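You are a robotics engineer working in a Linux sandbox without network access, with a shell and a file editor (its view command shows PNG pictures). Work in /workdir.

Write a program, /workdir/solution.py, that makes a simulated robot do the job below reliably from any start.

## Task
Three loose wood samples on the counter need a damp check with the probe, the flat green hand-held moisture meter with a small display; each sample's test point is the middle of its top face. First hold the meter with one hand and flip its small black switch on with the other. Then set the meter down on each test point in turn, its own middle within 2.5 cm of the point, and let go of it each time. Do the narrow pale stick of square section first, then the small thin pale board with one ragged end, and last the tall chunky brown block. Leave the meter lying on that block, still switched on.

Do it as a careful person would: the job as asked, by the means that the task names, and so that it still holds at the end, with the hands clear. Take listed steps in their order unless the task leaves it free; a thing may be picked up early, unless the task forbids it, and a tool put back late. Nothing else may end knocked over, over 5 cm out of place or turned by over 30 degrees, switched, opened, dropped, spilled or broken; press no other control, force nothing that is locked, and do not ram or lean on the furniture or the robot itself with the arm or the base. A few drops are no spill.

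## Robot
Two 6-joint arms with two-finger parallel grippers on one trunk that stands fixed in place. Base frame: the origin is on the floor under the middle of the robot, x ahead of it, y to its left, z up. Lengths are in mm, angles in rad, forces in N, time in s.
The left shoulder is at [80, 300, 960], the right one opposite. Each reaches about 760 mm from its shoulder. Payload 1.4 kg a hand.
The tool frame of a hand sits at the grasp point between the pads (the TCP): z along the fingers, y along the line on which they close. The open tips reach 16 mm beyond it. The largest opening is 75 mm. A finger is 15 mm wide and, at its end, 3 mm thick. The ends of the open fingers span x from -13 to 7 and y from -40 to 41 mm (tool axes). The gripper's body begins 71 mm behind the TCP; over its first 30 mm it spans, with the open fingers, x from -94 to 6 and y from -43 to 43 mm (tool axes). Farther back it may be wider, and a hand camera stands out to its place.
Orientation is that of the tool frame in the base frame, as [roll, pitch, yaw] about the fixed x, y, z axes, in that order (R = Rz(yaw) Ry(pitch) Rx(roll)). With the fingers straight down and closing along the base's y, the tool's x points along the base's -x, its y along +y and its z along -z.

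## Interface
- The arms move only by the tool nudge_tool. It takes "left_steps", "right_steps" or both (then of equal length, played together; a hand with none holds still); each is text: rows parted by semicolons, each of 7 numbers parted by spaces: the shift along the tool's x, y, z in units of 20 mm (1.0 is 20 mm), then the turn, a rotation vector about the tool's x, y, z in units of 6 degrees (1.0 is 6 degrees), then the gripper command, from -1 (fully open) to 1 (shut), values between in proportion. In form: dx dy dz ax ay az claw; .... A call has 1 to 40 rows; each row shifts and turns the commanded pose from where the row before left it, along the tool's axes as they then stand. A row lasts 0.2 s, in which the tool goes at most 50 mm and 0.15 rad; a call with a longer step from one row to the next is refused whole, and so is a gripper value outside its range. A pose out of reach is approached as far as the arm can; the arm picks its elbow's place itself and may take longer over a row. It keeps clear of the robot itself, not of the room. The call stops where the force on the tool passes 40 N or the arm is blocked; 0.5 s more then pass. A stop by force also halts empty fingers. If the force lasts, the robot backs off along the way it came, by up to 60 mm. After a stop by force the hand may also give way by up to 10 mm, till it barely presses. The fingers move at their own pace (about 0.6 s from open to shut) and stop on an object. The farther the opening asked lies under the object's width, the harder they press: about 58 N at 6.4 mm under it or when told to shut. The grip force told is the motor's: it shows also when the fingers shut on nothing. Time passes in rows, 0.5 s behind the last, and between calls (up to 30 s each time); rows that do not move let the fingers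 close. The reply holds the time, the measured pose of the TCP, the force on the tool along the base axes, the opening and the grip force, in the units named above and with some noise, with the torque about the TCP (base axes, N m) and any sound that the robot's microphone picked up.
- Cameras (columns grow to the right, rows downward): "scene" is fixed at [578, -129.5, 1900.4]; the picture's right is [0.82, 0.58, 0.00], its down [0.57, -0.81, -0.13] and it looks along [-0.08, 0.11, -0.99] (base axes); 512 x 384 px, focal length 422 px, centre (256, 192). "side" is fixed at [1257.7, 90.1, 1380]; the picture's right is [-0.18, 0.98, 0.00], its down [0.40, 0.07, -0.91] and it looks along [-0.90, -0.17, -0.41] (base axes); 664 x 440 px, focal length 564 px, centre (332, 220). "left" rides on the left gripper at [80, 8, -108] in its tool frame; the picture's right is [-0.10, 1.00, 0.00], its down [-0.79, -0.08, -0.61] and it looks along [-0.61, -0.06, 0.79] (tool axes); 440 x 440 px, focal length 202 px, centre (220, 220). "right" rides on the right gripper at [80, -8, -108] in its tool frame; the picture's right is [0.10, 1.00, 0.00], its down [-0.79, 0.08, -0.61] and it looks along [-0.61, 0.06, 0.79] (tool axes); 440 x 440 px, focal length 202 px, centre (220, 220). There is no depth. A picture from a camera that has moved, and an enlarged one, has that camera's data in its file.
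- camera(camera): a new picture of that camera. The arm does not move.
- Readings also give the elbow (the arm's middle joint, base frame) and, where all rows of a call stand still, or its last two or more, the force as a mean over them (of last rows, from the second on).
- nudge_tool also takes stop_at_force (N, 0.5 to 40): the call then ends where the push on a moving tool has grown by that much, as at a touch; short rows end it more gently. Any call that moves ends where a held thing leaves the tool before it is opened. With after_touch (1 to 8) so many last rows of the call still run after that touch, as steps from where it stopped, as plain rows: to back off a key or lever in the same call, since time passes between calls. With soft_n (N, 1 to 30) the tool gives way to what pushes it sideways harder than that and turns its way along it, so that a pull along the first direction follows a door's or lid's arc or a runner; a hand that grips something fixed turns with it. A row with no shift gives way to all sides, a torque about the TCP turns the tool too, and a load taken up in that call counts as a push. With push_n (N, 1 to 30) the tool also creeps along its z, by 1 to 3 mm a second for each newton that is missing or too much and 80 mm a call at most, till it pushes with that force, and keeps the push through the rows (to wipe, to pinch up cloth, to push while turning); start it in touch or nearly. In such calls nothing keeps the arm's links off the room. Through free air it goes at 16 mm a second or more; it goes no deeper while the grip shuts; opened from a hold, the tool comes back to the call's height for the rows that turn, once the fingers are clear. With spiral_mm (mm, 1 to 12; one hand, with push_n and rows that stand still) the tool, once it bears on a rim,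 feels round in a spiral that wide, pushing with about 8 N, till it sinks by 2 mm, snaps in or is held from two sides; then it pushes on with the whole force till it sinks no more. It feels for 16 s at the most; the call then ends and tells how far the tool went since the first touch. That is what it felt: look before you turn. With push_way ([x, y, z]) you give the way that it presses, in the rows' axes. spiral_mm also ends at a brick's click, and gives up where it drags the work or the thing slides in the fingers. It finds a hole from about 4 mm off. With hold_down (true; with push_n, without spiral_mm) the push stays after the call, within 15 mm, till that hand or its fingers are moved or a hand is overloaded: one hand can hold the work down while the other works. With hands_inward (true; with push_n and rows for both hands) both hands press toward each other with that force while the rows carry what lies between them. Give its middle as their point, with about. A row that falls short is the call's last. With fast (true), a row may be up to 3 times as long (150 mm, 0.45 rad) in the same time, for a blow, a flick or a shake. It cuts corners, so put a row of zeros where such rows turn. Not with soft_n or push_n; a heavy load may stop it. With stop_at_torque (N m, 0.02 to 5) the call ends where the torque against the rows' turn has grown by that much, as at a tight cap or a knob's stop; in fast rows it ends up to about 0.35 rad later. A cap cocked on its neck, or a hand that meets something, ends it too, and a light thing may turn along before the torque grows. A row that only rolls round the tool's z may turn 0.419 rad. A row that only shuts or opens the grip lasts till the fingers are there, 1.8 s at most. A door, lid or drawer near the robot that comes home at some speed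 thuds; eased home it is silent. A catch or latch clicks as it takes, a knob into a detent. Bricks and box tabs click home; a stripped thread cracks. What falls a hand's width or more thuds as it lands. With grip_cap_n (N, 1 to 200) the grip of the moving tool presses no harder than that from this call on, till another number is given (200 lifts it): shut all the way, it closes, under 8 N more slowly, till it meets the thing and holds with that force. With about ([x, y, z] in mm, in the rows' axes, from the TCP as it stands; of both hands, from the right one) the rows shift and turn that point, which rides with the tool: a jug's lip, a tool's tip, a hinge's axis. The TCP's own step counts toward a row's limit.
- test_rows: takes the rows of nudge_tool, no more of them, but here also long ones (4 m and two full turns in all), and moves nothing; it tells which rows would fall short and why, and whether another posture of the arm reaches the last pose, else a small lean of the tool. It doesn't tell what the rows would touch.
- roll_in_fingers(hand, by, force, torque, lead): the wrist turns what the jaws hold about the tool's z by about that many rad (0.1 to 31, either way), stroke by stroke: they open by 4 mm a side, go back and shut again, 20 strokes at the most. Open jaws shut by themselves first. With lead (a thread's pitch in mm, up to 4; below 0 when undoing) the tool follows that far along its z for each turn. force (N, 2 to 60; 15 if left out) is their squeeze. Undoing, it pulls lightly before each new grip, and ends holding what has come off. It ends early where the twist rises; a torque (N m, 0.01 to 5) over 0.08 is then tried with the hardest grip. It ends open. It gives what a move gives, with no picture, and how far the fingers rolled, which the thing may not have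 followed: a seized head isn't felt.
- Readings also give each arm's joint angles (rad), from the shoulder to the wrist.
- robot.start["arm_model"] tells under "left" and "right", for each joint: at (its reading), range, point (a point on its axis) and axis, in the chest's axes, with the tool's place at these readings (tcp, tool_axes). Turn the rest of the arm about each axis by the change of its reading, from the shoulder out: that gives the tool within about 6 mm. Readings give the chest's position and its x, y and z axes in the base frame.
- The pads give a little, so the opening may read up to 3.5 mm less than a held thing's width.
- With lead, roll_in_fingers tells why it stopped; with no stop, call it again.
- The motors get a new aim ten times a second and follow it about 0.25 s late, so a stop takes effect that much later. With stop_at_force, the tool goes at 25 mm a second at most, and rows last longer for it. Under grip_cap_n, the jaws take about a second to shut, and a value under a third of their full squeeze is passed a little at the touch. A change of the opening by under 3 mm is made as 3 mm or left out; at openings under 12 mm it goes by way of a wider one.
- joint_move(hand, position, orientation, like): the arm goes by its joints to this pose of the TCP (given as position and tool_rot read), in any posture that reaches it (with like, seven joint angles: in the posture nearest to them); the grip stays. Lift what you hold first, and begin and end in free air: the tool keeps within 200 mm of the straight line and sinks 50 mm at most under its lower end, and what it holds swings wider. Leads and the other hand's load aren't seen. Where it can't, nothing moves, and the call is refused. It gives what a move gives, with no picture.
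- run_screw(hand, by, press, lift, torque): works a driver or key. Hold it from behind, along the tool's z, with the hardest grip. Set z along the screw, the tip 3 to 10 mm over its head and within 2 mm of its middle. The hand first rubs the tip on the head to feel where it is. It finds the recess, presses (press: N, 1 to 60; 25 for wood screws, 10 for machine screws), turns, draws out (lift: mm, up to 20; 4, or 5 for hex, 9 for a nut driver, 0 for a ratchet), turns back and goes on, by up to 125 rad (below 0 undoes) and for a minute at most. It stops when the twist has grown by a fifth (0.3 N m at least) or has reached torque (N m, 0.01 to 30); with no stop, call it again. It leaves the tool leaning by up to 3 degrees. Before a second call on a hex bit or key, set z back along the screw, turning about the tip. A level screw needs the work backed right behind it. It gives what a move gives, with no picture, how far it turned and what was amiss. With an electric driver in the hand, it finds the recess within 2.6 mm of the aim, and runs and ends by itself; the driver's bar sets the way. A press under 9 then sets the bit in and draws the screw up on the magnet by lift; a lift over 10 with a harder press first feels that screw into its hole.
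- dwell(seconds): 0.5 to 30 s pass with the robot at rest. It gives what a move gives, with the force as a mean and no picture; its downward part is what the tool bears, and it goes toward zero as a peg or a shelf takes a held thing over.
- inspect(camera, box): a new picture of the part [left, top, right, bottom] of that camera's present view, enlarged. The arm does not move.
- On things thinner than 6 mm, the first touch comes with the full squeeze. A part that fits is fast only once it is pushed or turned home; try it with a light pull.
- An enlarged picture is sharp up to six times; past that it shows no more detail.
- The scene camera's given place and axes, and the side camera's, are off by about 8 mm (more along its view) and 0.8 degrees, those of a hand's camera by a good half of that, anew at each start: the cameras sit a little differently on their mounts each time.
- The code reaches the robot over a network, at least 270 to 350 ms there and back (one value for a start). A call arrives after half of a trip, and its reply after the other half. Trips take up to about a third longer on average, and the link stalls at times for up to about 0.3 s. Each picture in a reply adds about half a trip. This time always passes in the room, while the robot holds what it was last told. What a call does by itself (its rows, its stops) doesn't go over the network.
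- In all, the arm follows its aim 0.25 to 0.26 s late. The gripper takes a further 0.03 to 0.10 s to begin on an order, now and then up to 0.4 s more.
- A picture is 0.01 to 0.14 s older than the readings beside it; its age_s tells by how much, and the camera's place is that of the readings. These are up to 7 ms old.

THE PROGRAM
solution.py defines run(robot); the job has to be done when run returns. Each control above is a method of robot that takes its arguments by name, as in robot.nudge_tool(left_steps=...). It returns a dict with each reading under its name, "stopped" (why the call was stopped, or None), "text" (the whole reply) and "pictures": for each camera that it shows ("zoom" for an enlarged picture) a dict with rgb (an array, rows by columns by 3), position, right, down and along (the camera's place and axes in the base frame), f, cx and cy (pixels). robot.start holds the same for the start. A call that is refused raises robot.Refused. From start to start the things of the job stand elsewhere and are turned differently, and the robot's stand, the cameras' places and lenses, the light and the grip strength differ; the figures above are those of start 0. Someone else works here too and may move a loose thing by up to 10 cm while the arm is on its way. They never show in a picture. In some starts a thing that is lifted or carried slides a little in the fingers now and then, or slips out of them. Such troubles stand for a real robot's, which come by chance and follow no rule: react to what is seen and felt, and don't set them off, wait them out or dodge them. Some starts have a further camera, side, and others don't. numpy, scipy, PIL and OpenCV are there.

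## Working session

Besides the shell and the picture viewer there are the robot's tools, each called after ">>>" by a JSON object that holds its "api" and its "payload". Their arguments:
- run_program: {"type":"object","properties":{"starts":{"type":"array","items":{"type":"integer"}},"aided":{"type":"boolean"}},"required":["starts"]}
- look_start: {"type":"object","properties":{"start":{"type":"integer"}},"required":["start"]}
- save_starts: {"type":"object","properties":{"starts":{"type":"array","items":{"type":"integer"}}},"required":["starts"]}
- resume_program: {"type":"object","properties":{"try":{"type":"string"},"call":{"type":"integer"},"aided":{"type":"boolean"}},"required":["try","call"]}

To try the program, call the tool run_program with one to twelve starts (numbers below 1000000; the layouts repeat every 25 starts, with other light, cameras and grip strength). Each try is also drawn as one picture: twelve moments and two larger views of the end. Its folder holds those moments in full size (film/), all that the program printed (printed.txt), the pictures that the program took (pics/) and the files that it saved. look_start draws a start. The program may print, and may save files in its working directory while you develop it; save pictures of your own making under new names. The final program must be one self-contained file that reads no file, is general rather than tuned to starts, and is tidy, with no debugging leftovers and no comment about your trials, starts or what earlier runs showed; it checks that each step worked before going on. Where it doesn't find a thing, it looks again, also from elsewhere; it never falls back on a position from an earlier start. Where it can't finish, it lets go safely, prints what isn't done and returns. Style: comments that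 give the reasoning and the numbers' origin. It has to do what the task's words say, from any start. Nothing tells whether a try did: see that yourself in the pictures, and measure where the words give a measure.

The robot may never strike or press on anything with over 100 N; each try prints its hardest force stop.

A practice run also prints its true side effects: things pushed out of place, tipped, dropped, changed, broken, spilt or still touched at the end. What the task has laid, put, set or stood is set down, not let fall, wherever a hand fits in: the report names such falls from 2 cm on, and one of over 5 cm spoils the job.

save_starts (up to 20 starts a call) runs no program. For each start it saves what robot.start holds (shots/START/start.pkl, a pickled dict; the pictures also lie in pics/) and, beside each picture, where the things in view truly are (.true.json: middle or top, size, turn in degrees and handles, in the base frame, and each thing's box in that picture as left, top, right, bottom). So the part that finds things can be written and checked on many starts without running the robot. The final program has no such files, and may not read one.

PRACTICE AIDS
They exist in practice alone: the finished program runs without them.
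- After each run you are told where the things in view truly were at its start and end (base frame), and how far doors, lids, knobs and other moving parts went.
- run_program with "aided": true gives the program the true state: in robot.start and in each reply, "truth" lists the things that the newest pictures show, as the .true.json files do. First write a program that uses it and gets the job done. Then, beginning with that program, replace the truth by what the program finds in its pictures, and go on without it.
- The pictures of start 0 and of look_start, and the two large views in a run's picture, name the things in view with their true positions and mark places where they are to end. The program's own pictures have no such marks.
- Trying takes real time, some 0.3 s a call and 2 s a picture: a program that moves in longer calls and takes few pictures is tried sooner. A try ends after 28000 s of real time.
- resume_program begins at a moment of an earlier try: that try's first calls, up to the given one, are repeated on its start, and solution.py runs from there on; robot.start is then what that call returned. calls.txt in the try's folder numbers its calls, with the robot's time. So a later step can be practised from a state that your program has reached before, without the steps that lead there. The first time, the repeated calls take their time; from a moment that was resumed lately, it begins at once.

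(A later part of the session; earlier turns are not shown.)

>>> {"api": "run_program", "payload": {"starts": [1,3,4,5,6,7,8,9,10,11,12,13], "aided": true}}

```text
start 1: the program ran to its end; ended at 60 s after 39 calls; force stops 0; side effects: none; picture: runs/006_start1/film.png
truly, at the start (base frame, mm): moisture meter middle [549.0, 146.0, 912.0], turned -90.0 degrees; meter switch middle [504.0, 146.0, 929.0], turned to -0.0 degrees (shut 0.0, open 50.0); pale offcut middle [737.0, 292.0, 919.0], turned 123.0 degrees; rough trim block middle [596.0, -76.0, 909.0], turned -71.0 degrees; oak block middle [626.0, -314.0, 940.0], turned 81.0 degrees; left bar drawer middle [723.0, 280.0, 760.0], slid to 0.0 (shut 0.0, open 360.0); middle bar drawer middle [723.0, -224.0, 760.0], slid to 0.0 (shut 0.0, open 360.0); pen switch middle [780.0, 173.0, 924.0], turned to -0.0 degrees (shut 0.0, open 50.0); voltage pen middle [781.0, 118.0, 910.0], turned -90.0 degrees; staple gun middle [807.0, -173.0, 912.0], turned -90.0 degrees
truly, at the end (base frame, mm): moisture meter middle [642.0, 176.0, 912.0], turned -89.0 degrees; meter switch middle [597.0, 175.0, 929.0], turned to -0.0 degrees (shut 0.0, open 50.0); pale offcut middle [737.0, 292.0, 919.0], turned 123.0 degrees; rough trim block middle [596.0, -76.0, 909.0], turned -71.0 degrees; oak block middle [626.0, -314.0, 940.0], turned 81.0 degrees
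truly, parts that move: meter switch turns from 0 (shut) to 50 (open) degrees: -0 at the start, -0 to -0 on the way, -0 at the end; left bar drawer slides from 0 (shut) to 360 (open) mm: 0 at the start, 0 to 0 on the way, 0 at the end; middle bar drawer slides from 0 (shut) to 360 (open) mm: 0 at the start, 0 to 0 on the way, 0 at the end; pen switch turns from 0 (shut) to 50 (open) degrees: -0 at the start, -0 to -0 on the way, -0 at the end; battery flap turns from 0 (shut) to 110 (open) degrees: -0 at the start, -0 to -0 on the way, -0 at the end; detector test button slides from 0 (shut) to 3 (open) mm: -0 at the start, -0 to -0 on the way, -0 at the end; pack release button turns from 0 (shut) to 18 (open) degrees: -0 at the start, -0 to -0 on the way, -0 at the end; pack release button turns from 0 (shut) to 18 (open) degrees: -0 at the start, -0 to -0 on the way, -0 at the end
.4 -0.2] F [-1.9  2.7 -1.7] w 75.0 0.1   
  14.3 left  to [514. 146. 979.] err [-1.1 -0.4  6.6] [-0.1 -0.7  0.3] F [ 0.  -0.9  2.2] w 75.0 0.0   
  16.0 left  to [519.4 143.  977.8] err [-1.6  0.4  2.1] [ 0.1 -0.4  0.3] F [-7.9  2.2 -3.1] w 75.0 0.0   
  17.2 left  to [526.5 139.3 982. ] err [-0.8  0.9  3. ] [ 0.  -0.6  0.3] F [-7.1  3.3 -3.4] w 75.0 0.2   
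  18.8 left  to [514.4 146.9 972.8] err [ 0.3 -1.2 -4.5] [0.4 0.6 0.3] F [ 7.  -3.2  2.7] w 75.0 0.0   
  20.1 left  to [513.1 154.3 974.5] err [ 0.5 -1.1 -5.2] [0.4 0.7 0.3] F [ 1.3 -1.2  0.6] w 75.0 0.1   
  21.3 left  to [514.2 148.1 968.4] err [ 0.5  1.7 -0.4] [0.3 0.3 0.1] F [ 5.6 -1.1  1.8] w 75.0 0.0   
  22.7 left  to [520.3 140.4 964.7] err [0.2 2.6 3. ] [-0.1 -0.3 -0. ] F [-8.3  4.5 -2.5] w 75.0 0.0   
  23.9 left  to [517.8 143.  971.8] err [ 0.7  1.4 -1.1] [0.1 0.2 0.1] F [-4.   1.9 -2.2] w 75.0 0.1   
  25.2 left  to [514.1 142.6 967.3] err [ 1.5  1.3 -5.5] [ 0.4  0.9 -0. ] F [ 5.3 -2.   0.5] w 75.0 0.0   
  26.8 left  to [512.6 151.5 980.1] err [ -0.7  -2.6 -10.3] [0.4 1.1 0.2] F [-0.2 -0.4 -3. ] w 75.0 0.1   
  28.2 left  to [506.5 145.5 970.4] err [ 1.7  0.9 -5.1] [0.3 0.9 0. ] F [ 5.9 -1.1  1.6] w 75.0 0.0   
  30.0 left  to [ 436.5  145.5 1040.4] err [ 3.9 -1.4 -0.8] [ 0.   0.2 -0.1] F [ 5.3 -1.7  1.6] w 75.0 0.1   
  33.3 left  to [ 663.6  302.5 1083. ] err [-0.6 -1.7  3. ] [ 0.  -0.   0.4] F [-11.8  -2.2  -5.5] w 75.0 0.1   
  35.1 left  to [ 703.6  302.5 1013. ] err [-2.2  0.   2.6] [0.  0.4 0.3] F [-6.2 -0.4 -1.7] w 75.0 0.1   
  37.4 left  to [ 633.6  302.5 1063. ] err [ 3.8 -2.6 -6.6] [-0.1  0.8  0.3] F [9.3 0.5 2.9] w 75.0 0.1   
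  41.2 left  to [ 290.  360. 1100.] err [ 3.7 -1.4  3.6] [ 0.4 -0.4 -0.6] F [ 1.8 -1.2  1.7] w 75.0 0.1   
  45.1 right to [ 526.7  -95.1 1064. ] err [-1.2 -2.8  4.4] [ 0.2 -0.2 -0.5] F [-9.8 -4.7 -7.1] w 75.0 0.0   
  47.0 right to [566.7 -95.1 994. ] err [-1.8 -0.2  8.3] [ 0.2 -0.5 -0.4] F [5.8 2.4 3.8] w 75.0 0.0   
  49.3 right to [ 496.7  -95.1 1064. ] err [ 3.4  0.7 -4.3] [0.  0.5 0.3] F [-0.9 -0.8 -2.3] w 75.0 0.1   
  52.1 right to [ 552.1 -322.7 1125. ] err [-0.4  0.1  1.5] [ 0.1  0.  -0.5] F [-5.   2.2 -4.8] w 75.0 0.1   
  54.0 right to [ 592.1 -322.7 1055. ] err [-2.2 -1.3  8.1] [-0.  -0.5 -0.3] F [ 2.7 -2.   3.5] w 75.0 0.1   
  56.4 right to [ 522.1 -322.7 1105. ] err [ 3.5 -0.6 -2.2] [ 0.1 -0.  -0.3] F [ 6.6 -0.7  4.3] w 75.0 0.1   
  59.3 right to [ 290. -360. 1100.] err [-1.   0.5  1.9] [-0.2  0.1  0.4] F [-0.4 -2.2  2.3] w 75.0 0.0

start 3: the program ran to its end; ended at 59 s after 39 calls; force stops 0; side effects: none; picture: runs/006_start3/film.png
truly, at the start (base frame, mm): moisture meter middle [561.0, 19.0, 912.0], turned -90.0 degrees; meter switch middle [516.0, 19.0, 929.0], turned to -0.0 degrees (shut 0.0, open 50.0); pale offcut middle [520.0, 183.0, 919.0], turned 128.0 degrees; rough trim block middle [486.0, -56.0, 909.0], turned 4.0 degrees; oak block middle [505.0, -154.0, 940.0], turned 150.0 degrees; left bar drawer middle [623.0, 280.0, 760.0], slid to 0.0 (shut 0.0, open 360.0); middle bar drawer middle [623.0, -224.0, 760.0], slid to 0.0 (shut 0.0, open 360.0); pen switch middle [680.0, 173.0, 924.0], turned to -0.0 degrees (shut 0.0, open 50.0); voltage pen middle [681.0, 118.0, 910.0], turned -90.0 degrees; staple gun middle [707.0, -173.0, 912.0], turned -90.0 degrees
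truly, at the end (base frame, mm): moisture meter middle [561.0, 19.0, 912.0], turned -90.0 degrees; meter switch middle [516.0, 19.0, 929.0], turned to -0.0 degrees (shut 0.0, open 50.0); pale offcut middle [520.0, 183.0, 919.0], turned 128.0 degrees; rough trim block middle [486.0, -56.0, 909.0], turned 4.0 degrees; oak block middle [505.0, -154.0, 940.0], turned 150.0 degrees
truly, parts that move: meter switch turns from 0 (shut) to 50 (open) degrees: -0 at the start, -0 to -0 on the way, -0 at the end; left bar drawer slides from 0 (shut) to 360 (open) mm: 0 at the start, 0 to 0 on the way, 0 at the end; middle bar drawer slides from 0 (shut) to 360 (open) mm: 0 at the start, 0 to 0 on the way, 0 at the end; pen switch turns from 0 (shut) to 50 (open) degrees: -0 at the start, -0 to -0 on the way, -0 at the end; battery flap turns from 0 (shut) to 110 (open) degrees: -0 at the start, -0 to -0 on the way, -0 at the end; detector test button slides from 0 (shut) to 3 (open) mm: -0 at the start, -0 to -0 on the way, -0 at the end; staple lever turns from 0 (shut) to 18 (open) degrees: -0 at the start, -0 to -0 on the way, -0 at the end; pack release button turns from 0 (shut) to 18 (open) degrees: -0 at the start, -0 to -0 on the way, -0 at the end
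-0.9  0.8  3.6] [-0.3  0.  -0.4] F [-2.7  3.  -0.2] w 75.0 0.1   
  15.9 left  to [526.  19. 979.] err [-0.3 -0.7  7.3] [-0.2 -0.6  0.2] F [ 0.2 -0.7  1.3] w 75.0 0.1   
  18.0 left  to [529.2  30.3 977.5] err [-0.7 -1.3 -6.8] [0.5 0.7 0.1] F [ 4.7 -4.3  1.6] w 75.0 0.1   
  19.0 left  to [530.7  29.3 977. ] err [-1.8 -0.3 -6.2] [0.6 0.6 0.2] F [ 4.1 -3.1  0.8] w 75.0 0.1   
  20.4 left  to [535.9  27.3 973.7] err [-1.5 -0.1  3. ] [-0.1 -0.2  0.1] F [-7.8  4.1 -3.5] w 75.0 0.1   
  21.8 left  to [531.5  16.6 977.8] err [-0.3  0.8  3.2] [-0.3 -0.1 -0.3] F [-9.1  7.3 -5.2] w 75.0 0.1   
  23.1 left  to [528.4  12.5 979.4] err [0.7 1.5 2.4] [-0.3 -0.1 -0.3] F [-4.5  4.4 -2.1] w 75.0 0.0   
  24.4 left  to [523.8  18.2 981. ] err [ 0.5 -0.2 -8.5] [ 0.5  1.  -0.3] F [ 6.2 -4.   1.4] w 75.0 0.0   
  25.8 left  to [514.4  13.1 974.2] err [ 0.2  1.6 -6.2] [ 0.5  1.  -0.3] F [ 5.9 -3.8  0.7] w 75.0 0.1   
  27.1 left  to [516.   19.1 979.9] err [-0.4 -1.8 -7.6] [0.3 0.6 0. ] F [ 2. -2.  0.] w 75.0 0.0   
  28.5 left  to [521.6  18.1 977.2] err [-2.   0.  -0.5] [0.1 0.1 0.1] F [-9.7  6.9 -4.8] w 75.0 0.0   
  30.1 left  to [523.1  27.4 969.2] err [-0.3 -0.5 -5.8] [0.6 0.7 0. ] F [ 5.4 -4.1  1.8] w 75.0 0.0   
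  32.0 left  to [ 453.1   27.4 1039.2] err [ 1.7  0.5 -7.8] [ 0.6  1.  -0.3] F [-3.2  4.8 -4.8] w 75.0 0.1   
  34.5 left  to [ 450.  201. 1083.] err [ 1.9 -1.3 -0.7] [0.3 0.7 0.4] F [ 5.5 -1.6  4.1] w 75.0 0.1   
  36.5 left  to [ 490.  201. 1013.] err [ 0.4 -1.5  5.2] [ 0.2 -0.2  0.5] F [ 0.1 -0.2  1.7] w 75.0 0.2   
  39.0 left  to [ 420.  201. 1063.] err [4.7 0.8 0.3] [-0.  -0.3 -0.1] F [3.7 0.2 1.5] w 75.0 0.1   
  41.6 left  to [ 290.  360. 1100.] err [3.2 0.2 3.6] [ 0.5 -0.7 -0.3] F [ 1.4 -2.1  1.9] w 75.0 0.1   
  45.0 right to [ 421.8  -81.3 1064. ] err [-5.8 -1.7 -4.6] [-0.2  0.5 -0.5] F [-2.9 -2.6 -1.8] w 75.0 0.1   
  47.0 right to [461.8 -81.3 994. ] err [ 0.  -0.6  4.5] [-0.  -0.3 -0.3] F [-4.2 -1.6 -0.5] w 75.0 0.0   
  49.4 right to [ 391.8  -81.3 1064. ] err [ 3.3  1.1 -7.5] [-0.2  0.4  0.3] F [-0.3 -1.  -3.5] w 75.0 0.0   
  51.2 right to [ 432.1 -165.8 1125. ] err [-1.2  1.6  0.8] [ 0.3 -0.2  0.6] F [-5.3 -1.1 -6.3] w 75.0 0.0   
  53.2 right to [ 472.1 -165.8 1055. ] err [ 0.  -0.2  5. ] [ 0.2 -0.5 -0.3] F [3.1 2.4 5. ] w 75.0 0.0   
  55.6 right to [ 402.1 -165.8 1105. ] err [ 3.1 -0.3 -5.3] [0.1 0.5 0.5] F [ 0.6 -1.1 -3.5] w 75.0 0.0   
  58.4 right to [ 290. -360. 1100.] err [-2.7 -0.1  1.8] [ 0.2  0.2 -0.7] F [1.3 1.4 2.2] w 75.0 0.0

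start 4: the program ran to its end; ended at 58 s after 39 calls; force stops 0; side effects: none; picture: runs/006_start4/film.png
truly, at the start (base frame, mm): moisture meter middle [606.0, 17.0, 912.0], turned -90.0 degrees; meter switch middle [561.0, 17.0, 929.0], turned to -0.0 degrees (shut 0.0, open 50.0); pale offcut middle [543.0, 199.0, 919.0], turned 113.0 degrees; rough trim block middle [527.0, -140.0, 909.0], turned 81.0 degrees; oak block middle [591.0, -258.0, 940.0], turned 177.0 degrees; middle bar drawer middle [723.0, -324.0, 760.0], slid to 0.0 (shut 0.0, open 360.0); left bar drawer middle [723.0, 181.0, 760.0], slid to 0.0 (shut 0.0, open 360.0); staple gun middle [807.0, -273.0, 912.0], turned -90.0 degrees; nine volt battery middle [790.0, -107.0, 908.0], turned -90.0 degrees; pen switch middle [780.0, 73.0, 924.0], turned to -0.0 degrees (shut 0.0, open 50.0)
truly, at the end (base frame, mm): moisture meter middle [606.0, 17.0, 912.0], turned -90.0 degrees; meter switch middle [561.0, 17.0, 929.0], turned to -0.0 degrees (shut 0.0, open 50.0); pale offcut middle [543.0, 199.0, 919.0], turned 113.0 degrees; rough trim block middle [527.0, -140.0, 909.0], turned 81.0 degrees; oak block middle [591.0, -258.0, 940.0], turned 177.0 degrees
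truly, parts that move: meter switch turns from 0 (shut) to 50 (open) degrees: -0 at the start, -0 to -0 on the way, -0 at the end; middle bar drawer slides from 0 (shut) to 360 (open) mm: 0 at the start, 0 to 0 on the way, 0 at the end; left bar drawer slides from 0 (shut) to 360 (open) mm: 0 at the start, 0 to 0 on the way, 0 at the end; pen switch turns from 0 (shut) to 50 (open) degrees: -0 at the start, -0 to -0 on the way, -0 at the end; battery flap turns from 0 (shut) to 110 (open) degrees: -0 at the start, -0 to -0 on the way, -0 at the end; detector test button slides from 0 (shut) to 3 (open) mm: -0 at the start, -0 to -0 on the way, -0 at the end; pack release button turns from 0 (shut) to 18 (open) degrees: -0 at the start, -0 to -0 on the way, -0 at the end; staple lever turns from 0 (shut) to 18 (open) degrees: -0 at the start, -0 to -0 on the way, -0 at the end
F [-8.2  6.4 -4.9] w 75.0 0.0   
  15.8 left  to [571.  17. 979.] err [-2.2 -1.2  9. ] [-0.3 -0.8  0.3] F [ 0.6 -1.2  2.2] w 75.0 0.1   
  17.6 left  to [579.1  18.8 983.9] err [-1.4 -1.   6. ] [-0.3 -0.8  0.4] F [-8.6  5.1 -3.6] w 75.0 0.0   
  18.8 left  to [578.7  21.6 974.3] err [-1.5 -0.4 -5.5] [0.6 0.7 0.3] F [ 6.1 -4.6  1.7] w 75.0 0.0   
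  19.9 left  to [581.   22.4 970. ] err [-1.4 -1.5 -2.3] [0.3 0.3 0.4] F [ 3.9 -3.6  1.5] w 75.0 0.1   
  21.6 left  to [572.5  17.8 983.9] err [  0.7   2.1 -14.5] [0.8 1.2 0.1] F [-0.6  2.1 -3.3] w 75.0 0.0   
  23.0 left  to [579.3  16.9 978.2] err [ 0.6 -0.2  9.6] [-0.6 -1.   0.2] F [ 3.2 -2.7  2.3] w 75.0 0.1   
  24.6 left  to [570.   12.1 975.1] err [ -0.4   0.6 -11.7] [ 0.8  1.4 -0.2] F [ 7.5 -5.   2.2] w 75.0 0.0   
  25.8 left  to [567.7  17.2 976. ] err [-0.5 -0.9 -8.4] [ 0.5  1.  -0.1] F [ 6.9 -4.6  1.6] w 75.0 0.1   
  27.0 left  to [563.7  19.6 978.6] err [-0.9 -0.6 -9.1] [ 0.6  1.1 -0.2] F [ 9.4 -6.3  2.5] w 75.0 0.1   
  28.3 left  to [562.8  15.9 984.1] err [ 0.1  0.5 -4.4] [ 0.1  0.4 -0.2] F [-1.6  2.8 -1.7] w 75.0 0.0   
  29.5 left  to [567.8  16.8 979. ] err [-2.4  0.7  3.6] [-0.1 -0.1 -0.1] F [-6.4  4.1 -1.6] w 75.0 0.1   
  31.4 left  to [ 497.8   16.8 1049. ] err [ 1.9 -0.8 -7.2] [ 0.3  0.5 -0.2] F [ 1.  -1.1 -0.5] w 75.0 0.0   
  34.1 left  to [ 471.4  214.1 1083. ] err [ 1.3 -0.  -2.2] [0.6 0.5 0.3] F [ 6.8 -1.9  4.2] w 75.0 0.1   
  35.9 left  to [ 511.4  214.1 1013. ] err [-0.5 -0.3  6.2] [ 0.4 -0.5  0.3] F [-0.4 -0.5  2. ] w 75.0 0.1   
  38.3 left  to [ 441.4  214.1 1063. ] err [ 3.5  0.7 -0.4] [-0.1 -0.3 -0.2] F [4.8 0.6 1.8] w 75.0 0.0   
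  41.0 left  to [ 290.  360. 1100.] err [ 2.  -0.4  3.4] [ 0.2 -0.7 -0.6] F [ 0.1  0.3 -0.5] w 75.0 0.1   
  44.1 right to [ 452.1 -142.3 1064. ] err [-0.4 -2.5  0.3] [ 0.2 -0.3 -0.1] F [-3.  -1.2 -3.3] w 75.0 0.0   
  45.9 right to [ 492.1 -142.3  994. ] err [-1.1  0.5  5.6] [ 0.3 -0.5  0. ] F [2.7 2.  2.7] w 75.0 0.0   
  48.3 right to [ 422.1 -142.3 1064. ] err [ 0.1 -0.9 -7.7] [-0.3  1.   0.4] F [ 1.  -1.2 -3.3] w 75.0 0.1   
  50.6 right to [ 516.4 -252.8 1125. ] err [-1.2  1.4 -1.2] [ 0.  -0.2  0.2] F [-9.7 -1.7 -9.2] w 75.0 0.0   
  52.5 right to [ 556.4 -252.8 1055. ] err [-0.5  1.7  2.8] [-0.1 -0.2 -0.1] F [3.1 0.6 3.9] w 75.0 0.0   
  54.9 right to [ 486.4 -252.8 1105. ] err [ 3.5 -0.6 -2.5] [-0.1  0.1  0.3] F [9.1 0.2 5.6] w 75.0 0.1   
  57.6 right to [ 290. -360. 1100.] err [-0.9  1.4  1.2] [ 0.1  0.4 -0.2] F [1.1 1.5 3.4] w 75.0 0.0

start 5: the program ran to its end; ended at 57 s after 39 calls; force stops 0; side effects: none; picture: runs/006_start5/film.png
truly, at the start (base frame, mm): moisture meter middle [558.0, 208.0, 912.0], turned -90.0 degrees; meter switch middle [513.0, 208.0, 929.0], turned to -0.0 degrees (shut 0.0, open 50.0); pale offcut middle [580.0, 404.0, 919.0], turned -38.0 degrees; rough trim block middle [486.0, -38.0, 909.0], turned 158.0 degrees; oak block middle [504.0, -170.0, 940.0], turned -18.0 degrees; left bar drawer middle [623.0, 331.0, 760.0], slid to 0.0 (shut 0.0, open 360.0); middle bar drawer middle [623.0, -174.0, 760.0], slid to 0.0 (shut 0.0, open 360.0); pen switch middle [680.0, 223.0, 924.0], turned to -0.0 degrees (shut 0.0, open 50.0); voltage pen middle [681.0, 168.0, 910.0], turned -90.0 degrees; staple gun middle [707.0, -123.0, 912.0], turned -90.0 degrees
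truly, at the end (base frame, mm): moisture meter middle [558.0, 208.0, 912.0], turned -90.0 degrees; meter switch middle [513.0, 208.0, 929.0], turned to -0.0 degrees (shut 0.0, open 50.0); pale offcut middle [580.0, 404.0, 919.0], turned -38.0 degrees; rough trim block middle [486.0, -38.0, 909.0], turned 158.0 degrees; oak block middle [504.0, -170.0, 940.0], turned -18.0 degrees; pen switch middle [680.0, 223.0, 924.0], turned to -0.0 degrees (shut 0.0, open 50.0)
truly, parts that move: meter switch turns from 0 (shut) to 50 (open) degrees: -0 at the start, -0 to -0 on the way, -0 at the end; left bar drawer slides from 0 (shut) to 360 (open) mm: 0 at the start, 0 to 0 on the way, 0 at the end; middle bar drawer slides from 0 (shut) to 360 (open) mm: 0 at the start, 0 to 0 on the way, 0 at the end; pen switch turns from 0 (shut) to 50 (open) degrees: -0 at the start, -0 to -0 on the way, -0 at the end; battery flap turns from 0 (shut) to 110 (open) degrees: -0 at the start, -0 to -0 on the way, -0 at the end; detector test button slides from 0 (shut) to 3 (open) mm: -0 at the start, -0 to -0 on the way, -0 at the end; pack release button turns from 0 (shut) to 18 (open) degrees: -0 at the start, -0 to -0 on the way, -0 at the end; staple lever turns from 0 (shut) to 18 (open) degrees: -0 at the start, -0 to -0 on the way, -0 at the end
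 -0.2  0. ] F [-4.8  0.6 -1.4] w 75.0 0.0   
  14.8 left  to [523. 208. 979.] err [-0.2 -1.2  5.8] [-0.1 -0.5  0.4] F [-0.3 -0.1  1.4] w 75.0 0.0   
  16.4 left  to [525.2 204.5 977.4] err [-2.3  1.   3.1] [-0.   0.   0.3] F [-2.4  0.7  0.3] w 75.0 0.0   
  17.6 left  to [521.  204.8 980.9] err [ 1.5  0.3 -0.2] [-0.   0.   0.2] F [ 3.1 -0.1  2. ] w 75.0 0.0   
  18.8 left  to [526.9 205.4 981.7] err [-0.8 -0.2  2.5] [-0.1 -0.5  0.3] F [-4.7  2.3 -1.8] w 75.0 0.1   
  19.9 left  to [528.7 205.4 979.8] err [-1.1 -0.2  2. ] [-0.  -0.3  0.4] F [-3.4  0.3 -1.6] w 75.0 0.1   
  21.2 left  to [526.5 206.2 985.6] err [-0.4 -0.8 -2.8] [0.1 0.1 0.4] F [-2.1  0.  -2. ] w 75.0 0.1   
  22.4 left  to [524.9 200.  987.2] err [-0.2  1.7 -3.1] [ 0.   0.2 -0. ] F [-1.7  1.1 -2.5] w 75.0 0.0   
  23.9 left  to [526.3 207.9 977.7] err [-0.4 -1.9  1.1] [-0.   0.2  0.3] F [ 1.1 -0.2  0.7] w 75.0 0.2   
  25.3 left  to [536.1 210.1 978.5] err [-1.7 -1.1  1.5] [-0.1 -0.3  0.4] F [-5.7  0.9 -1.5] w 75.0 0.2   
  26.6 left  to [536.8 211.8 984.6] err [-0.5 -1.2  1.9] [-0.2 -0.5  0.5] F [-7.1  0.3 -2.9] w 75.0 0.1   
  28.0 left  to [529.4 218.1 980.9] err [-0.3 -2.  -5.3] [0.2 0.9 0.4] F [ 7.6 -2.4  1.2] w 75.0 0.0   
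  29.9 left  to [ 459.4  218.1 1050.9] err [ 3.3 -1.  -2. ] [-0.3  0.  -0.2] F [2.8 0.8 0.7] w 75.0 0.2   
  32.4 left  to [ 508.8  388.1 1083. ] err [ 0.3 -2.2  2.1] [ 0.1 -0.5 -0.7] F [-2.5 -1.2 -1.1] w 75.0 0.0   
  34.2 left  to [ 548.8  388.1 1013. ] err [-1.4  0.1  6.8] [ 0.1 -0.5 -0.4] F [-0.4  1.5  1.8] w 75.0 0.2   
  36.6 left  to [ 478.8  388.1 1063. ] err [ 3.6  0.  -2.4] [ 0.3 -0.2  0.1] F [5.7 0.2 2. ] w 75.0 0.1   
  39.2 left  to [ 290.  360. 1100.] err [-1.  -0.4  0.1] [-0.1  0.1  0.1] F [ 0.2 -3.  -0.9] w 75.0 0.0   
  42.8 right to [ 412.3  -47.5 1064. ] err [-0.5 -0.5 -0.1] [0.2 0.2 0.2] F [-3.6 -4.1 -3.5] w 75.0 0.0   
  44.7 right to [452.3 -47.5 994. ] err [-0.1  0.9  6.4] [ 0.4 -0.2 -0.3] F [1.9 3.3 4.3] w 75.0 0.1   
  47.0 right to [ 382.3  -47.5 1064. ] err [ 2.7  1.  -5.9] [-0.3  0.9  0.3] F [-0.5 -1.5 -4.1] w 75.0 0.1   
  49.2 right to [ 379.  -170.7 1125. ] err [ 0.2  0.4 -0.8] [-0.1 -0.1 -0.1] F [-6.1 -2.7 -7.9] w 75.0 0.0   
  51.2 right to [ 469.  -170.7 1055. ] err [-3.6  0.1  0.1] [-0.2  0.6 -0.4] F [-5.  -2.  -3.1] w 75.0 0.0   
  53.6 right to [ 399.  -170.7 1105. ] err [ 4.5  0.9 -2. ] [0.2 0.1 0.1] F [4.4 1.8 2.7] w 75.0 0.0   
  56.2 right to [ 290. -360. 1100.] err [1.2 0.4 0.6] [ 0.1  0.4 -0.3] F [1.4 0.  5.6] w 75.0 0.0

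start 6: the program ran to its end; ended at 56 s after 39 calls; force stops 0; side effects: none; picture: runs/006_start6/film.png
truly, at the start (base frame, mm): moisture meter middle [484.0, 156.0, 912.0], turned -90.0 degrees; meter switch middle [439.0, 156.0, 929.0], turned to -0.0 degrees (shut 0.0, open 50.0); pale offcut middle [482.0, 377.0, 919.0], turned 9.0 degrees; rough trim block middle [440.0, 32.0, 909.0], turned -2.0 degrees; oak block middle [536.0, -72.0, 940.0], turned -4.0 degrees; left bar drawer middle [623.0, 331.0, 760.0], slid to 0.0 (shut 0.0, open 360.0); middle bar drawer middle [623.0, -174.0, 760.0], slid to 0.0 (shut 0.0, open 360.0); pen switch middle [680.0, 223.0, 924.0], turned to -0.0 degrees (shut 0.0, open 50.0); voltage pen middle [681.0, 168.0, 910.0], turned -90.0 degrees; staple gun middle [707.0, -123.0, 912.0], turned -90.0 degrees
truly, at the end (base frame, mm): moisture meter middle [484.0, 156.0, 912.0], turned -90.0 degrees; meter switch middle [439.0, 156.0, 929.0], turned to -0.0 degrees (shut 0.0, open 50.0); pale offcut middle [482.0, 377.0, 919.0], turned 9.0 degrees; rough trim block middle [440.0, 32.0, 909.0], turned -2.0 degrees; oak block middle [536.0, -72.0, 940.0], turned -4.0 degrees
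truly, parts that move: meter switch turns from 0 (shut) to 50 (open) degrees: -0 at the start, -0 to -0 on the way, -0 at the end; left bar drawer slides from 0 (shut) to 360 (open) mm: 0 at the start, 0 to 0 on the way, 0 at the end; middle bar drawer slides from 0 (shut) to 360 (open) mm: 0 at the start, 0 to 0 on the way, 0 at the end; pen switch turns from 0 (shut) to 50 (open) degrees: -0 at the start, -0 to -0 on the way, -0 at the end; battery flap turns from 0 (shut) to 110 (open) degrees: -0 at the start, -0 to -0 on the way, -0 at the end; staple lever turns from 0 (shut) to 18 (open) degrees: -0 at the start, -0 to -0 on the way, -0 at the end
.1] [-0.2 -0.  -0.3] F [-4.7  3.5 -5. ] w 75.0 0.1   
  13.6 left  to [449. 156. 979.] err [-0.1 -1.6  6. ] [ 0.  -0.4  0.1] F [-2.9  0.6 -0.1] w 75.0 0.0   
  15.3 left  to [452.4 156.  973.3] err [ 0.1 -0.8  5.9] [ 0.  -0.4  0.1] F [ 0.4 -0.9  2.5] w 75.0 0.0   
  16.5 left  to [442.9 157.6 971.5] err [ 0.7  0.9 -2.8] [0.4 0.8 0.1] F [ 5.8 -2.8  2.2] w 75.0 0.0   
  17.5 left  to [441.8 154.6 973.7] err [ 1.2  2.1 -5.1] [0.4 0.8 0. ] F [ 0.2  0.7 -1.6] w 75.0 0.0   
  18.5 left  to [445.6 157.2 973.4] err [-0.3  0.2 -2.7] [0.3 0.5 0.2] F [-5.9  2.9 -2.8] w 75.0 0.0   
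  19.9 left  to [454.7 160.6 969.3] err [-3.2 -0.  -0.6] [0.3 0.4 0.1] F [-3.8  0.9 -2.2] w 75.0 0.0   
  21.4 left  to [445.6 157.5 974. ] err [ 4.6  0.1 -3.9] [ 0.2  0.3 -0.1] F [ 3.6 -1.6 -0.4] w 75.0 0.1   
  22.6 left  to [452.9 154.5 973.8] err [0.8 0.3 2.1] [-0.1 -0.3 -0.2] F [-5.2  2.4 -1.4] w 75.0 0.0   
  23.8 left  to [448.6 158.8 978.4] err [ 3.7 -1.6 -2.7] [ 0.1  0.1 -0.1] F [ 0.8  0.2 -0.9] w 75.0 0.2   
  25.0 left  to [447.5 157.  973. ] err [ 1.9 -0.7 -2.6] [ 0.3  0.6 -0.2] F [ 3.8 -0.9  1.5] w 75.0 0.0   
  26.6 left  to [451.6 148.5 986.3] err [0.7 0.9 1.1] [-0.3 -0.2 -0.2] F [-2.6  2.8 -0.2] w 75.0 0.1   
  28.4 left  to [ 381.6  148.5 1056.3] err [ 3.2  0.8 -6. ] [ 0.2  0.8 -0.3] F [ 3.3  0.1 -0.1] w 75.0 0.1   
  31.4 left  to [ 407.1  380.2 1083. ] err [ 0.5 -0.3 -5.5] [-0.2  0.8  0.2] F [ 5.5 -0.3  2.8] w 75.0 0.1   
  33.2 left  to [ 447.1  380.2 1013. ] err [ 0.6 -0.   4.2] [-0.1 -0.6 -0.2] F [-0.8  0.6  3.1] w 75.0 0.1   
  35.5 left  to [ 377.1  380.2 1063. ] err [ 4.  -0.1 -2.4] [-0.1  0.1  0.2] F [4.8 0.4 3.3] w 75.0 0.2   
  37.5 left  to [ 290.  360. 1100.] err [ 0.9 -2.1 -0.3] [ 0.   0.2 -0.4] F [ 0.1 -1.   3.2] w 75.0 0.0   
  41.6 right to [ 378.6    4.3 1064. ] err [-0.4  0.2 -0.1] [0.3 0.  0. ] F [-7.3 -6.2 -6.7] w 75.0 0.0   
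  43.4 right to [418.6   4.3 994. ] err [-0.9  0.9  6.1] [ 0.3 -0.6 -0.2] F [0.2 0.6 1.5] w 75.0 0.1   
  45.7 right to [ 348.6    4.3 1064. ] err [ 2.4  2.3 -7.5] [-0.4  0.6  0.3] F [ 0.6 -0.2 -2.4] w 75.0 0.0   
  47.9 right to [ 464.1  -86.4 1125. ] err [-0.6  0.4 -4.9] [-0.4  0.6  0.4] F [6.4 2.5 6.2] w 75.0 0.0   
  49.8 right to [ 504.1  -86.4 1055. ] err [-1.7  2.8  6.7] [ 0.1 -0.6 -0.2] F [1.1 0.9 2.5] w 75.0 0.1   
  52.0 right to [ 434.1  -86.4 1105. ] err [ 4.2  3.4 -1.6] [ 0.2 -0.3  0.2] F [3.6 1.9 2.7] w 75.0 0.0   
  55.6 right to [ 290. -360. 1100.] err [-1.2  0.8  0.6] [-0.   0.1 -0.1] F [1.6 2.  4.2] w 75.0 0.1

start 7: the program ran to its end; ended at 56 s after 39 calls; force stops 0; side effects: none; picture: runs/006_start7/film.png
truly, at the start (base frame, mm): moisture meter middle [479.0, 176.0, 912.0], turned -90.0 degrees; meter switch middle [434.0, 176.0, 929.0], turned to -0.0 degrees (shut 0.0, open 50.0); pale offcut middle [516.0, 332.0, 919.0], turned -84.0 degrees; rough trim block middle [518.0, 46.0, 909.0], turned 56.0 degrees; oak block middle [538.0, -289.0, 940.0], turned 66.0 degrees; middle bar drawer middle [573.0, -224.0, 760.0], slid to 0.0 (shut 0.0, open 360.0); left bar drawer middle [573.0, 280.0, 760.0], slid to 0.0 (shut 0.0, open 360.0); pen switch middle [630.0, 173.0, 924.0], turned to -0.0 degrees (shut 0.0, open 50.0); voltage pen middle [631.0, 118.0, 910.0], turned -90.0 degrees; staple gun middle [657.0, -173.0, 912.0], turned -90.0 degrees; nine volt battery middle [640.0, -7.0, 908.0], turned -90.0 degrees; battery flap middle [695.0, 100.0, 935.0], turned to -0.0 degrees (shut 0.0, open 110.0); staple lever middle [721.0, -178.0, 912.0], turned to -0.0 degrees (shut 0.0, open 18.0); pack release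 button middle [729.0, 315.0, 911.0], turned to -0.0 degrees (shut 0.0, open 18.0)
truly, at the end (base frame, mm): moisture meter middle [479.0, 176.0, 912.0], turned -90.0 degrees; meter switch middle [434.0, 176.0, 929.0], turned to -0.0 degrees (shut 0.0, open 50.0); pale offcut middle [516.0, 332.0, 919.0], turned -84.0 degrees; rough trim block middle [518.0, 46.0, 909.0], turned 56.0 degrees; oak block middle [538.0, -289.0, 940.0], turned 66.0 degrees; pen switch middle [630.0, 173.0, 924.0], turned to -0.0 degrees (shut 0.0, open 50.0)
truly, parts that move: meter switch turns from 0 (shut) to 50 (open) degrees: -0 at the start, -0 to -0 on the way, -0 at the end; middle bar drawer slides from 0 (shut) to 360 (open) mm: 0 at the start, 0 to 0 on the way, 0 at the end; left bar drawer slides from 0 (shut) to 360 (open) mm: 0 at the start, 0 to 0 on the way, 0 at the end; pen switch turns from 0 (shut) to 50 (open) degrees: -0 at the start, -0 to -0 on the way, -0 at the end; battery flap turns from 0 (shut) to 110 (open) degrees: -0 at the start, -0 to -0 on the way, -0 at the end; staple lever turns from 0 (shut) to 18 (open) degrees: -0 at the start, -0 to -0 on the way, -0 at the end; pack release button turns from 0 (shut) to 18 (open) degrees: -0 at the start, -0 to -0 on the way, -0 at the end; detector test button slides from 0 (shut) to 3 (open) mm: -0 at the start, -0 to -0 on the way, -0 at the end
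2.3 -2.1] w 75.0 0.1   
  13.8 left  to [444. 176. 979.] err [-1.4 -0.5  5.5] [-0.3 -0.7 -0.1] F [-1.2 -0.3  2.2] w 75.0 0.0   
  15.6 left  to [440.8 172.9 974.2] err [-1.4  1.5  1.7] [-0.1 -0.2 -0.3] F [-0.8  1.   0.8] w 75.0 0.1   
  16.8 left  to [441.4 178.8 977.1] err [-1.2 -2.2 -1.4] [-0.1 -0.2 -0.1] F [ 1.1 -1.7  0.5] w 75.0 0.1   
  18.0 left  to [442.8 176.5 984.5] err [-1.6 -0.7 -0.3] [-0.1 -0.3 -0.1] F [-5.3  2.3 -3.5] w 75.0 0.0   
  19.4 left  to [445.5 166.3 979.6] err [-3.2  1.3 -0.3] [-0.2  0.2 -0.3] F [-5.6  4.1 -3.4] w 75.0 0.0   
  20.4 left  to [449.2 165.  979.2] err [-3.5  1.  -0.6] [-0.2  0.2 -0.2] F [-4.5  2.  -2.1] w 75.0 0.0   
  21.6 left  to [449.2 172.  981.5] err [-2.4 -1.8 -2.6] [ 0.   0.1 -0.1] F [ 1.5 -1.3  0.5] w 75.0 0.2   
  22.9 left  to [448.3 164.3 984.5] err [-1.   1.7 -0.2] [-0.2 -0.2 -0.1] F [-3.2  2.7 -1.8] w 75.0 0.0   
  24.3 left  to [446.6 174.1 976.3] err [-0.7 -0.8 -2.4] [0.2 0.5 0. ] F [ 3.  -2.2  1.6] w 75.0 0.1   
  25.7 left  to [434.5 167.1 976.1] err [ 1.   0.1 -2. ] [ 0.   0.5 -0.3] F [ 2.9 -0.7  1.6] w 75.0 0.0   
  27.3 left  to [444.2 178.5 985.2] err [-1.5 -0.8 -1.7] [ 0.1 -0.2  0. ] F [-4.9  0.8 -2.9] w 75.0 0.0   
  29.1 left  to [ 374.2  178.5 1055.2] err [ 0.2  2.3 -5.4] [-0.   0.5 -0.3] F [-2.6  2.4 -4.3] w 75.0 0.0   
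  31.3 left  to [ 441.1  335.1 1083. ] err [-1.1 -0.8 -0.4] [ 0.4 -0.1  0.2] F [-4.9 -2.1 -4.7] w 75.0 0.0   
  33.1 left  to [ 481.1  335.1 1013. ] err [-0.8  2.1  4.3] [ 0.2 -0.5  0.1] F [0.  0.9 2. ] w 75.0 0.0   
  35.4 left  to [ 411.1  335.1 1063. ] err [ 3.3  0.9 -1.2] [ 0.2 -0.2  0.2] F [ 1.3 -0.2  2. ] w 75.0 0.1   
  37.4 left  to [ 290.  360. 1100.] err [-0.3  0.3  0.7] [ 0.3  0.3 -0. ] F [ 1.9 -2.4  4.2] w 75.0 0.0   
  41.6 right to [ 447.9   28.1 1064. ] err [-0.8 -1.   0.8] [ 0.2 -0.2  0.3] F [-6.5 -6.5 -5.7] w 75.0 0.0   
  43.5 right to [487.9  28.1 994. ] err [-1.7  0.2  7. ] [ 0.4 -0.5 -0.1] F [4.  3.2 3.6] w 75.0 0.0   
  45.8 right to [ 417.9   28.1 1064. ] err [  2.4   1.  -10.7] [-0.7  0.7  0.5] F [ 0.9  1.  -1.3] w 75.0 0.1   
  49.4 right to [ 463.  -289.4 1125. ] err [ 3.   0.1 -3.5] [-0.3  0.3 -0.4] F [ 1.6  0.7 -0.4] w 75.0 0.0   
  51.2 right to [ 503.  -289.4 1055. ] err [-1.6  1.   5.8] [-0.2 -0.4 -0.1] F [-1.4  0.   1.1] w 75.0 0.0   
  53.6 right to [ 433.  -289.4 1105. ] err [ 3.1 -0.7 -0.5] [-0.2 -0.1  0.1] F [ 4.1 -0.6  2.3] w 75.0 0.1   
  55.8 right to [ 290. -360. 1100.] err [0.2 1.  0.7] [-0.1  0.2 -0.2] F [ 0.1 -2.1  3.4] w 75.0 0.2

start 8: the program ran to its end; ended at 57 s after 39 calls; force stops 0; side effects: none; picture: runs/006_start8/film.png
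truly, at the start (base frame, mm): moisture meter middle [547.0, 120.0, 912.0], turned -90.0 degrees; meter switch middle [502.0, 120.0, 929.0], turned to -0.0 degrees (shut 0.0, open 50.0); pale offcut middle [486.0, 380.0, 919.0], turned -61.0 degrees; rough trim block middle [430.0, -3.0, 909.0], turned -66.0 degrees; oak block middle [553.0, -67.0, 940.0], turned 46.0 degrees; left bar drawer middle [623.0, 331.0, 760.0], slid to 0.0 (shut 0.0, open 360.0); middle bar drawer middle [623.0, -174.0, 760.0], slid to 0.0 (shut 0.0, open 360.0); pen switch middle [680.0, 223.0, 924.0], turned to -0.0 degrees (shut 0.0, open 50.0); voltage pen middle [681.0, 168.0, 910.0], turned -90.0 degrees; staple gun middle [707.0, -123.0, 912.0], turned -90.0 degrees
truly, at the end (base frame, mm): moisture meter middle [583.0, 166.0, 912.0], turned -87.0 degrees; meter switch middle [538.0, 163.0, 929.0], turned to -0.0 degrees (shut 0.0, open 50.0); pale offcut middle [486.0, 380.0, 919.0], turned -61.0 degrees; rough trim block middle [430.0, -3.0, 909.0], turned -66.0 degrees; oak block middle [553.0, -67.0, 940.0], turned 46.0 degrees; pen switch middle [680.0, 223.0, 924.0], turned to -0.0 degrees (shut 0.0, open 50.0)
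truly, parts that move: meter switch turns from 0 (shut) to 50 (open) degrees: -0 at the start, -0 to -0 on the way, -0 at the end; left bar drawer slides from 0 (shut) to 360 (open) mm: 0 at the start, 0 to 0 on the way, 0 at the end; middle bar drawer slides from 0 (shut) to 360 (open) mm: 0 at the start, 0 to 0 on the way, 0 at the end; pen switch turns from 0 (shut) to 50 (open) degrees: -0 at the start, -0 to -0 on the way, -0 at the end; battery flap turns from 0 (shut) to 110 (open) degrees: -0 at the start, -0 to -0 on the way, -0 at the end; detector test button slides from 0 (shut) to 3 (open) mm: -0 at the start, -0 to -0 on the way, -0 at the end; pack release button turns from 0 (shut) to 18 (open) degrees: -0 at the start, -0 to -0 on the way, -0 at the end; staple lever turns from 0 (shut) to 18 (open) degrees: -0 at the start, -0 to -0 on the way, -0 at the end
 [-0.6 -0.5 -0.5] F [-8.2  4.7 -5.1] w 75.0 0.1   
  14.9 left  to [512. 120. 979.] err [-3.2 -2.4  7. ] [-0.3 -0.7  0.1] F [-3.   1.5  0. ] w 75.0 0.1   
  17.3 left  to [522.6 104.3 987.3] err [-0.8  1.5  4.3] [-0.3 -0.5 -0.3] F [-10.7   6.8  -4.3] w 75.0 0.0   
  18.5 left  to [518.2 109.9 981.8] err [-0.4 -0.2 -7. ] [ 0.3  1.  -0.3] F [11.2 -4.7  4.4] w 75.0 0.0   
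  19.8 left  to [512.8 117.6 982.9] err [-0.2 -1.5 -5.9] [ 0.4  0.8 -0. ] F [11.9 -5.1  3.9] w 75.0 0.0   
  20.8 left  to [517.3 119.4 982.3] err [-1.6 -1.3  0. ] [0.1 0.  0.2] F [-9.9  2.7 -4.1] w 75.0 0.1   
  22.0 left  to [518.1 119.7 973.1] err [-1.3 -1.2 -3. ] [0.3 0.4 0.1] F [ 5.7 -2.9  3.1] w 75.0 0.2   
  23.2 left  to [513.  126.5 977.3] err [-0.7 -0.9 -5.6] [0.6 0.7 0.2] F [ 9.  -3.9  2.4] w 75.0 0.1   
  24.3 left  to [516.8 127.7 977.5] err [-1.6 -1.5 -1.1] [0.3 0.  0.2] F [-4.1  1.4 -1.9] w 75.0 0.0   
  25.5 left  to [512.7 134.2 980.4] err [-1.2 -1.8 -7.7] [0.6 0.9 0.2] F [ 6.8 -3.6  1.9] w 75.0 0.0   
  27.0 left  to [514.7 121.2 978.3] err [-1.6  1.6  2.2] [-0.1 -0.5 -0.2] F [-5.5  2.2 -2.8] w 75.0 0.0   
  28.2 left  to [515.5 113.9 975.2] err [-0.4  1.8  3. ] [-0.3 -0.5 -0.4] F [-6.4  3.3 -3.2] w 75.0 0.0   
  30.1 left  to [ 445.5  113.9 1045.2] err [ 2.9 -1.  -4.6] [-0.1  0.2 -0.4] F [ 7.  -3.4  3.9] w 75.0 0.0   
  33.1 left  to [ 411.   378.6 1083. ] err [ 0.3 -0.6  0.4] [-0.1  0.8  0.1] F [3.9 0.4 2.8] w 75.0 0.0   
  34.9 left  to [ 451.   378.6 1013. ] err [-1.8  0.2  5.7] [ 0.2 -0.4 -0.4] F [0.5 0.6 1.5] w 75.0 0.1   
  37.2 left  to [ 381.   378.6 1063. ] err [1.  0.6 1.7] [ 0.3 -0.2  0.3] F [4.1 0.1 2.3] w 75.0 0.0   
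  39.1 left  to [ 290.  360. 1100.] err [-1.6 -1.   2.6] [-0.2  0.3 -0.4] F [1.  1.9 3.7] w 75.0 0.0   
  42.7 right to [ 362.5  -24.7 1064. ] err [-0.4  0.4  0.8] [ 0.4 -0.2  0.3] F [-4.7 -5.1 -4.4] w 75.0 0.0   
  44.6 right to [402.5 -24.7 994. ] err [-1.4 -0.7  5.4] [ 0.3 -0.4 -0.1] F [-0.6  0.9  2.6] w 75.0 0.1   
  46.9 right to [ 332.5  -24.7 1064. ] err [ 1.5  0.  -5.8] [-0.3  0.6  0.3] F [ 2.1  0.5 -1.7] w 75.0 0.1   
  48.9 right to [ 434.8  -87.7 1125. ] err [-3.1 -0.9  2.4] [ 0.3 -0.4 -0.3] F [-4.2 -1.3 -4.8] w 75.0 0.0   
  51.0 right to [ 524.8  -87.7 1055. ] err [-5.9 -1.8  1.6] [-0.1  0.4 -0.3] F [-7.9 -2.5 -4.7] w 75.0 0.0   
  53.3 right to [ 454.8  -87.7 1105. ] err [ 2.6 -1.  -0.8] [0.3 0.2 0.2] F [2.7 1.  0.8] w 75.0 0.0   
  56.8 right to [ 290. -360. 1100.] err [-0.5 -1.  -0.5] [-0.1  0.3  0.5] F [2.4 2.2 3.5] w 75.0 0.1

start 9: the program ran to its end; ended at 58 s after 39 calls; force stops 0; side effects: none; picture: runs/006_start9/film.png
truly, at the start (base frame, mm): moisture meter middle [566.0, 94.0, 912.0], turned -90.0 degrees; meter switch middle [521.0, 94.0, 929.0], turned to -0.0 degrees (shut 0.0, open 50.0); pale offcut middle [461.0, 221.0, 919.0], turned 95.0 degrees; rough trim block middle [586.0, -85.0, 909.0], turned 155.0 degrees; oak block middle [604.0, -288.0, 940.0], turned -112.0 degrees; middle bar drawer middle [623.0, -274.0, 760.0], slid to 0.0 (shut 0.0, open 360.0); left bar drawer middle [623.0, 230.0, 760.0], slid to 0.0 (shut 0.0, open 360.0); staple gun middle [707.0, -223.0, 912.0], turned -90.0 degrees; pen switch middle [680.0, 123.0, 924.0], turned to -0.0 degrees (shut 0.0, open 50.0); voltage pen middle [681.0, 68.0, 910.0], turned -90.0 degrees
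truly, at the end (base frame, mm): moisture meter middle [566.0, 94.0, 912.0], turned -90.0 degrees; meter switch middle [521.0, 94.0, 929.0], turned to -0.0 degrees (shut 0.0, open 50.0); pale offcut middle [461.0, 221.0, 919.0], turned 95.0 degrees; rough trim block middle [586.0, -85.0, 909.0], turned 155.0 degrees; oak block middle [604.0, -288.0, 940.0], turned -112.0 degrees
truly, parts that move: meter switch turns from 0 (shut) to 50 (open) degrees: -0 at the start, -0 to -0 on the way, -0 at the end; middle bar drawer slides from 0 (shut) to 360 (open) mm: 0 at the start, 0 to 0 on the way, 0 at the end; left bar drawer slides from 0 (shut) to 360 (open) mm: 0 at the start, 0 to 0 on the way, 0 at the end; pen switch turns from 0 (shut) to 50 (open) degrees: -0 at the start, -0 to -0 on the way, -0 at the end; battery flap turns from 0 (shut) to 110 (open) degrees: -0 at the start, -0 to -0 on the way, -0 at the end; detector test button slides from 0 (shut) to 3 (open) mm: -0 at the start, -0 to -0 on the way, -0 at the end; pack release button turns from 0 (shut) to 18 (open) degrees: -0 at the start, -0 to -0 on the way, -0 at the end; staple lever turns from 0 (shut) to 18 (open) degrees: -0 at the start, -0 to -0 on the way, -0 at the end
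 [-0.4 -0.4 -0.2] F [ 2.4 -0.9  0.6] w 75.0 0.0   
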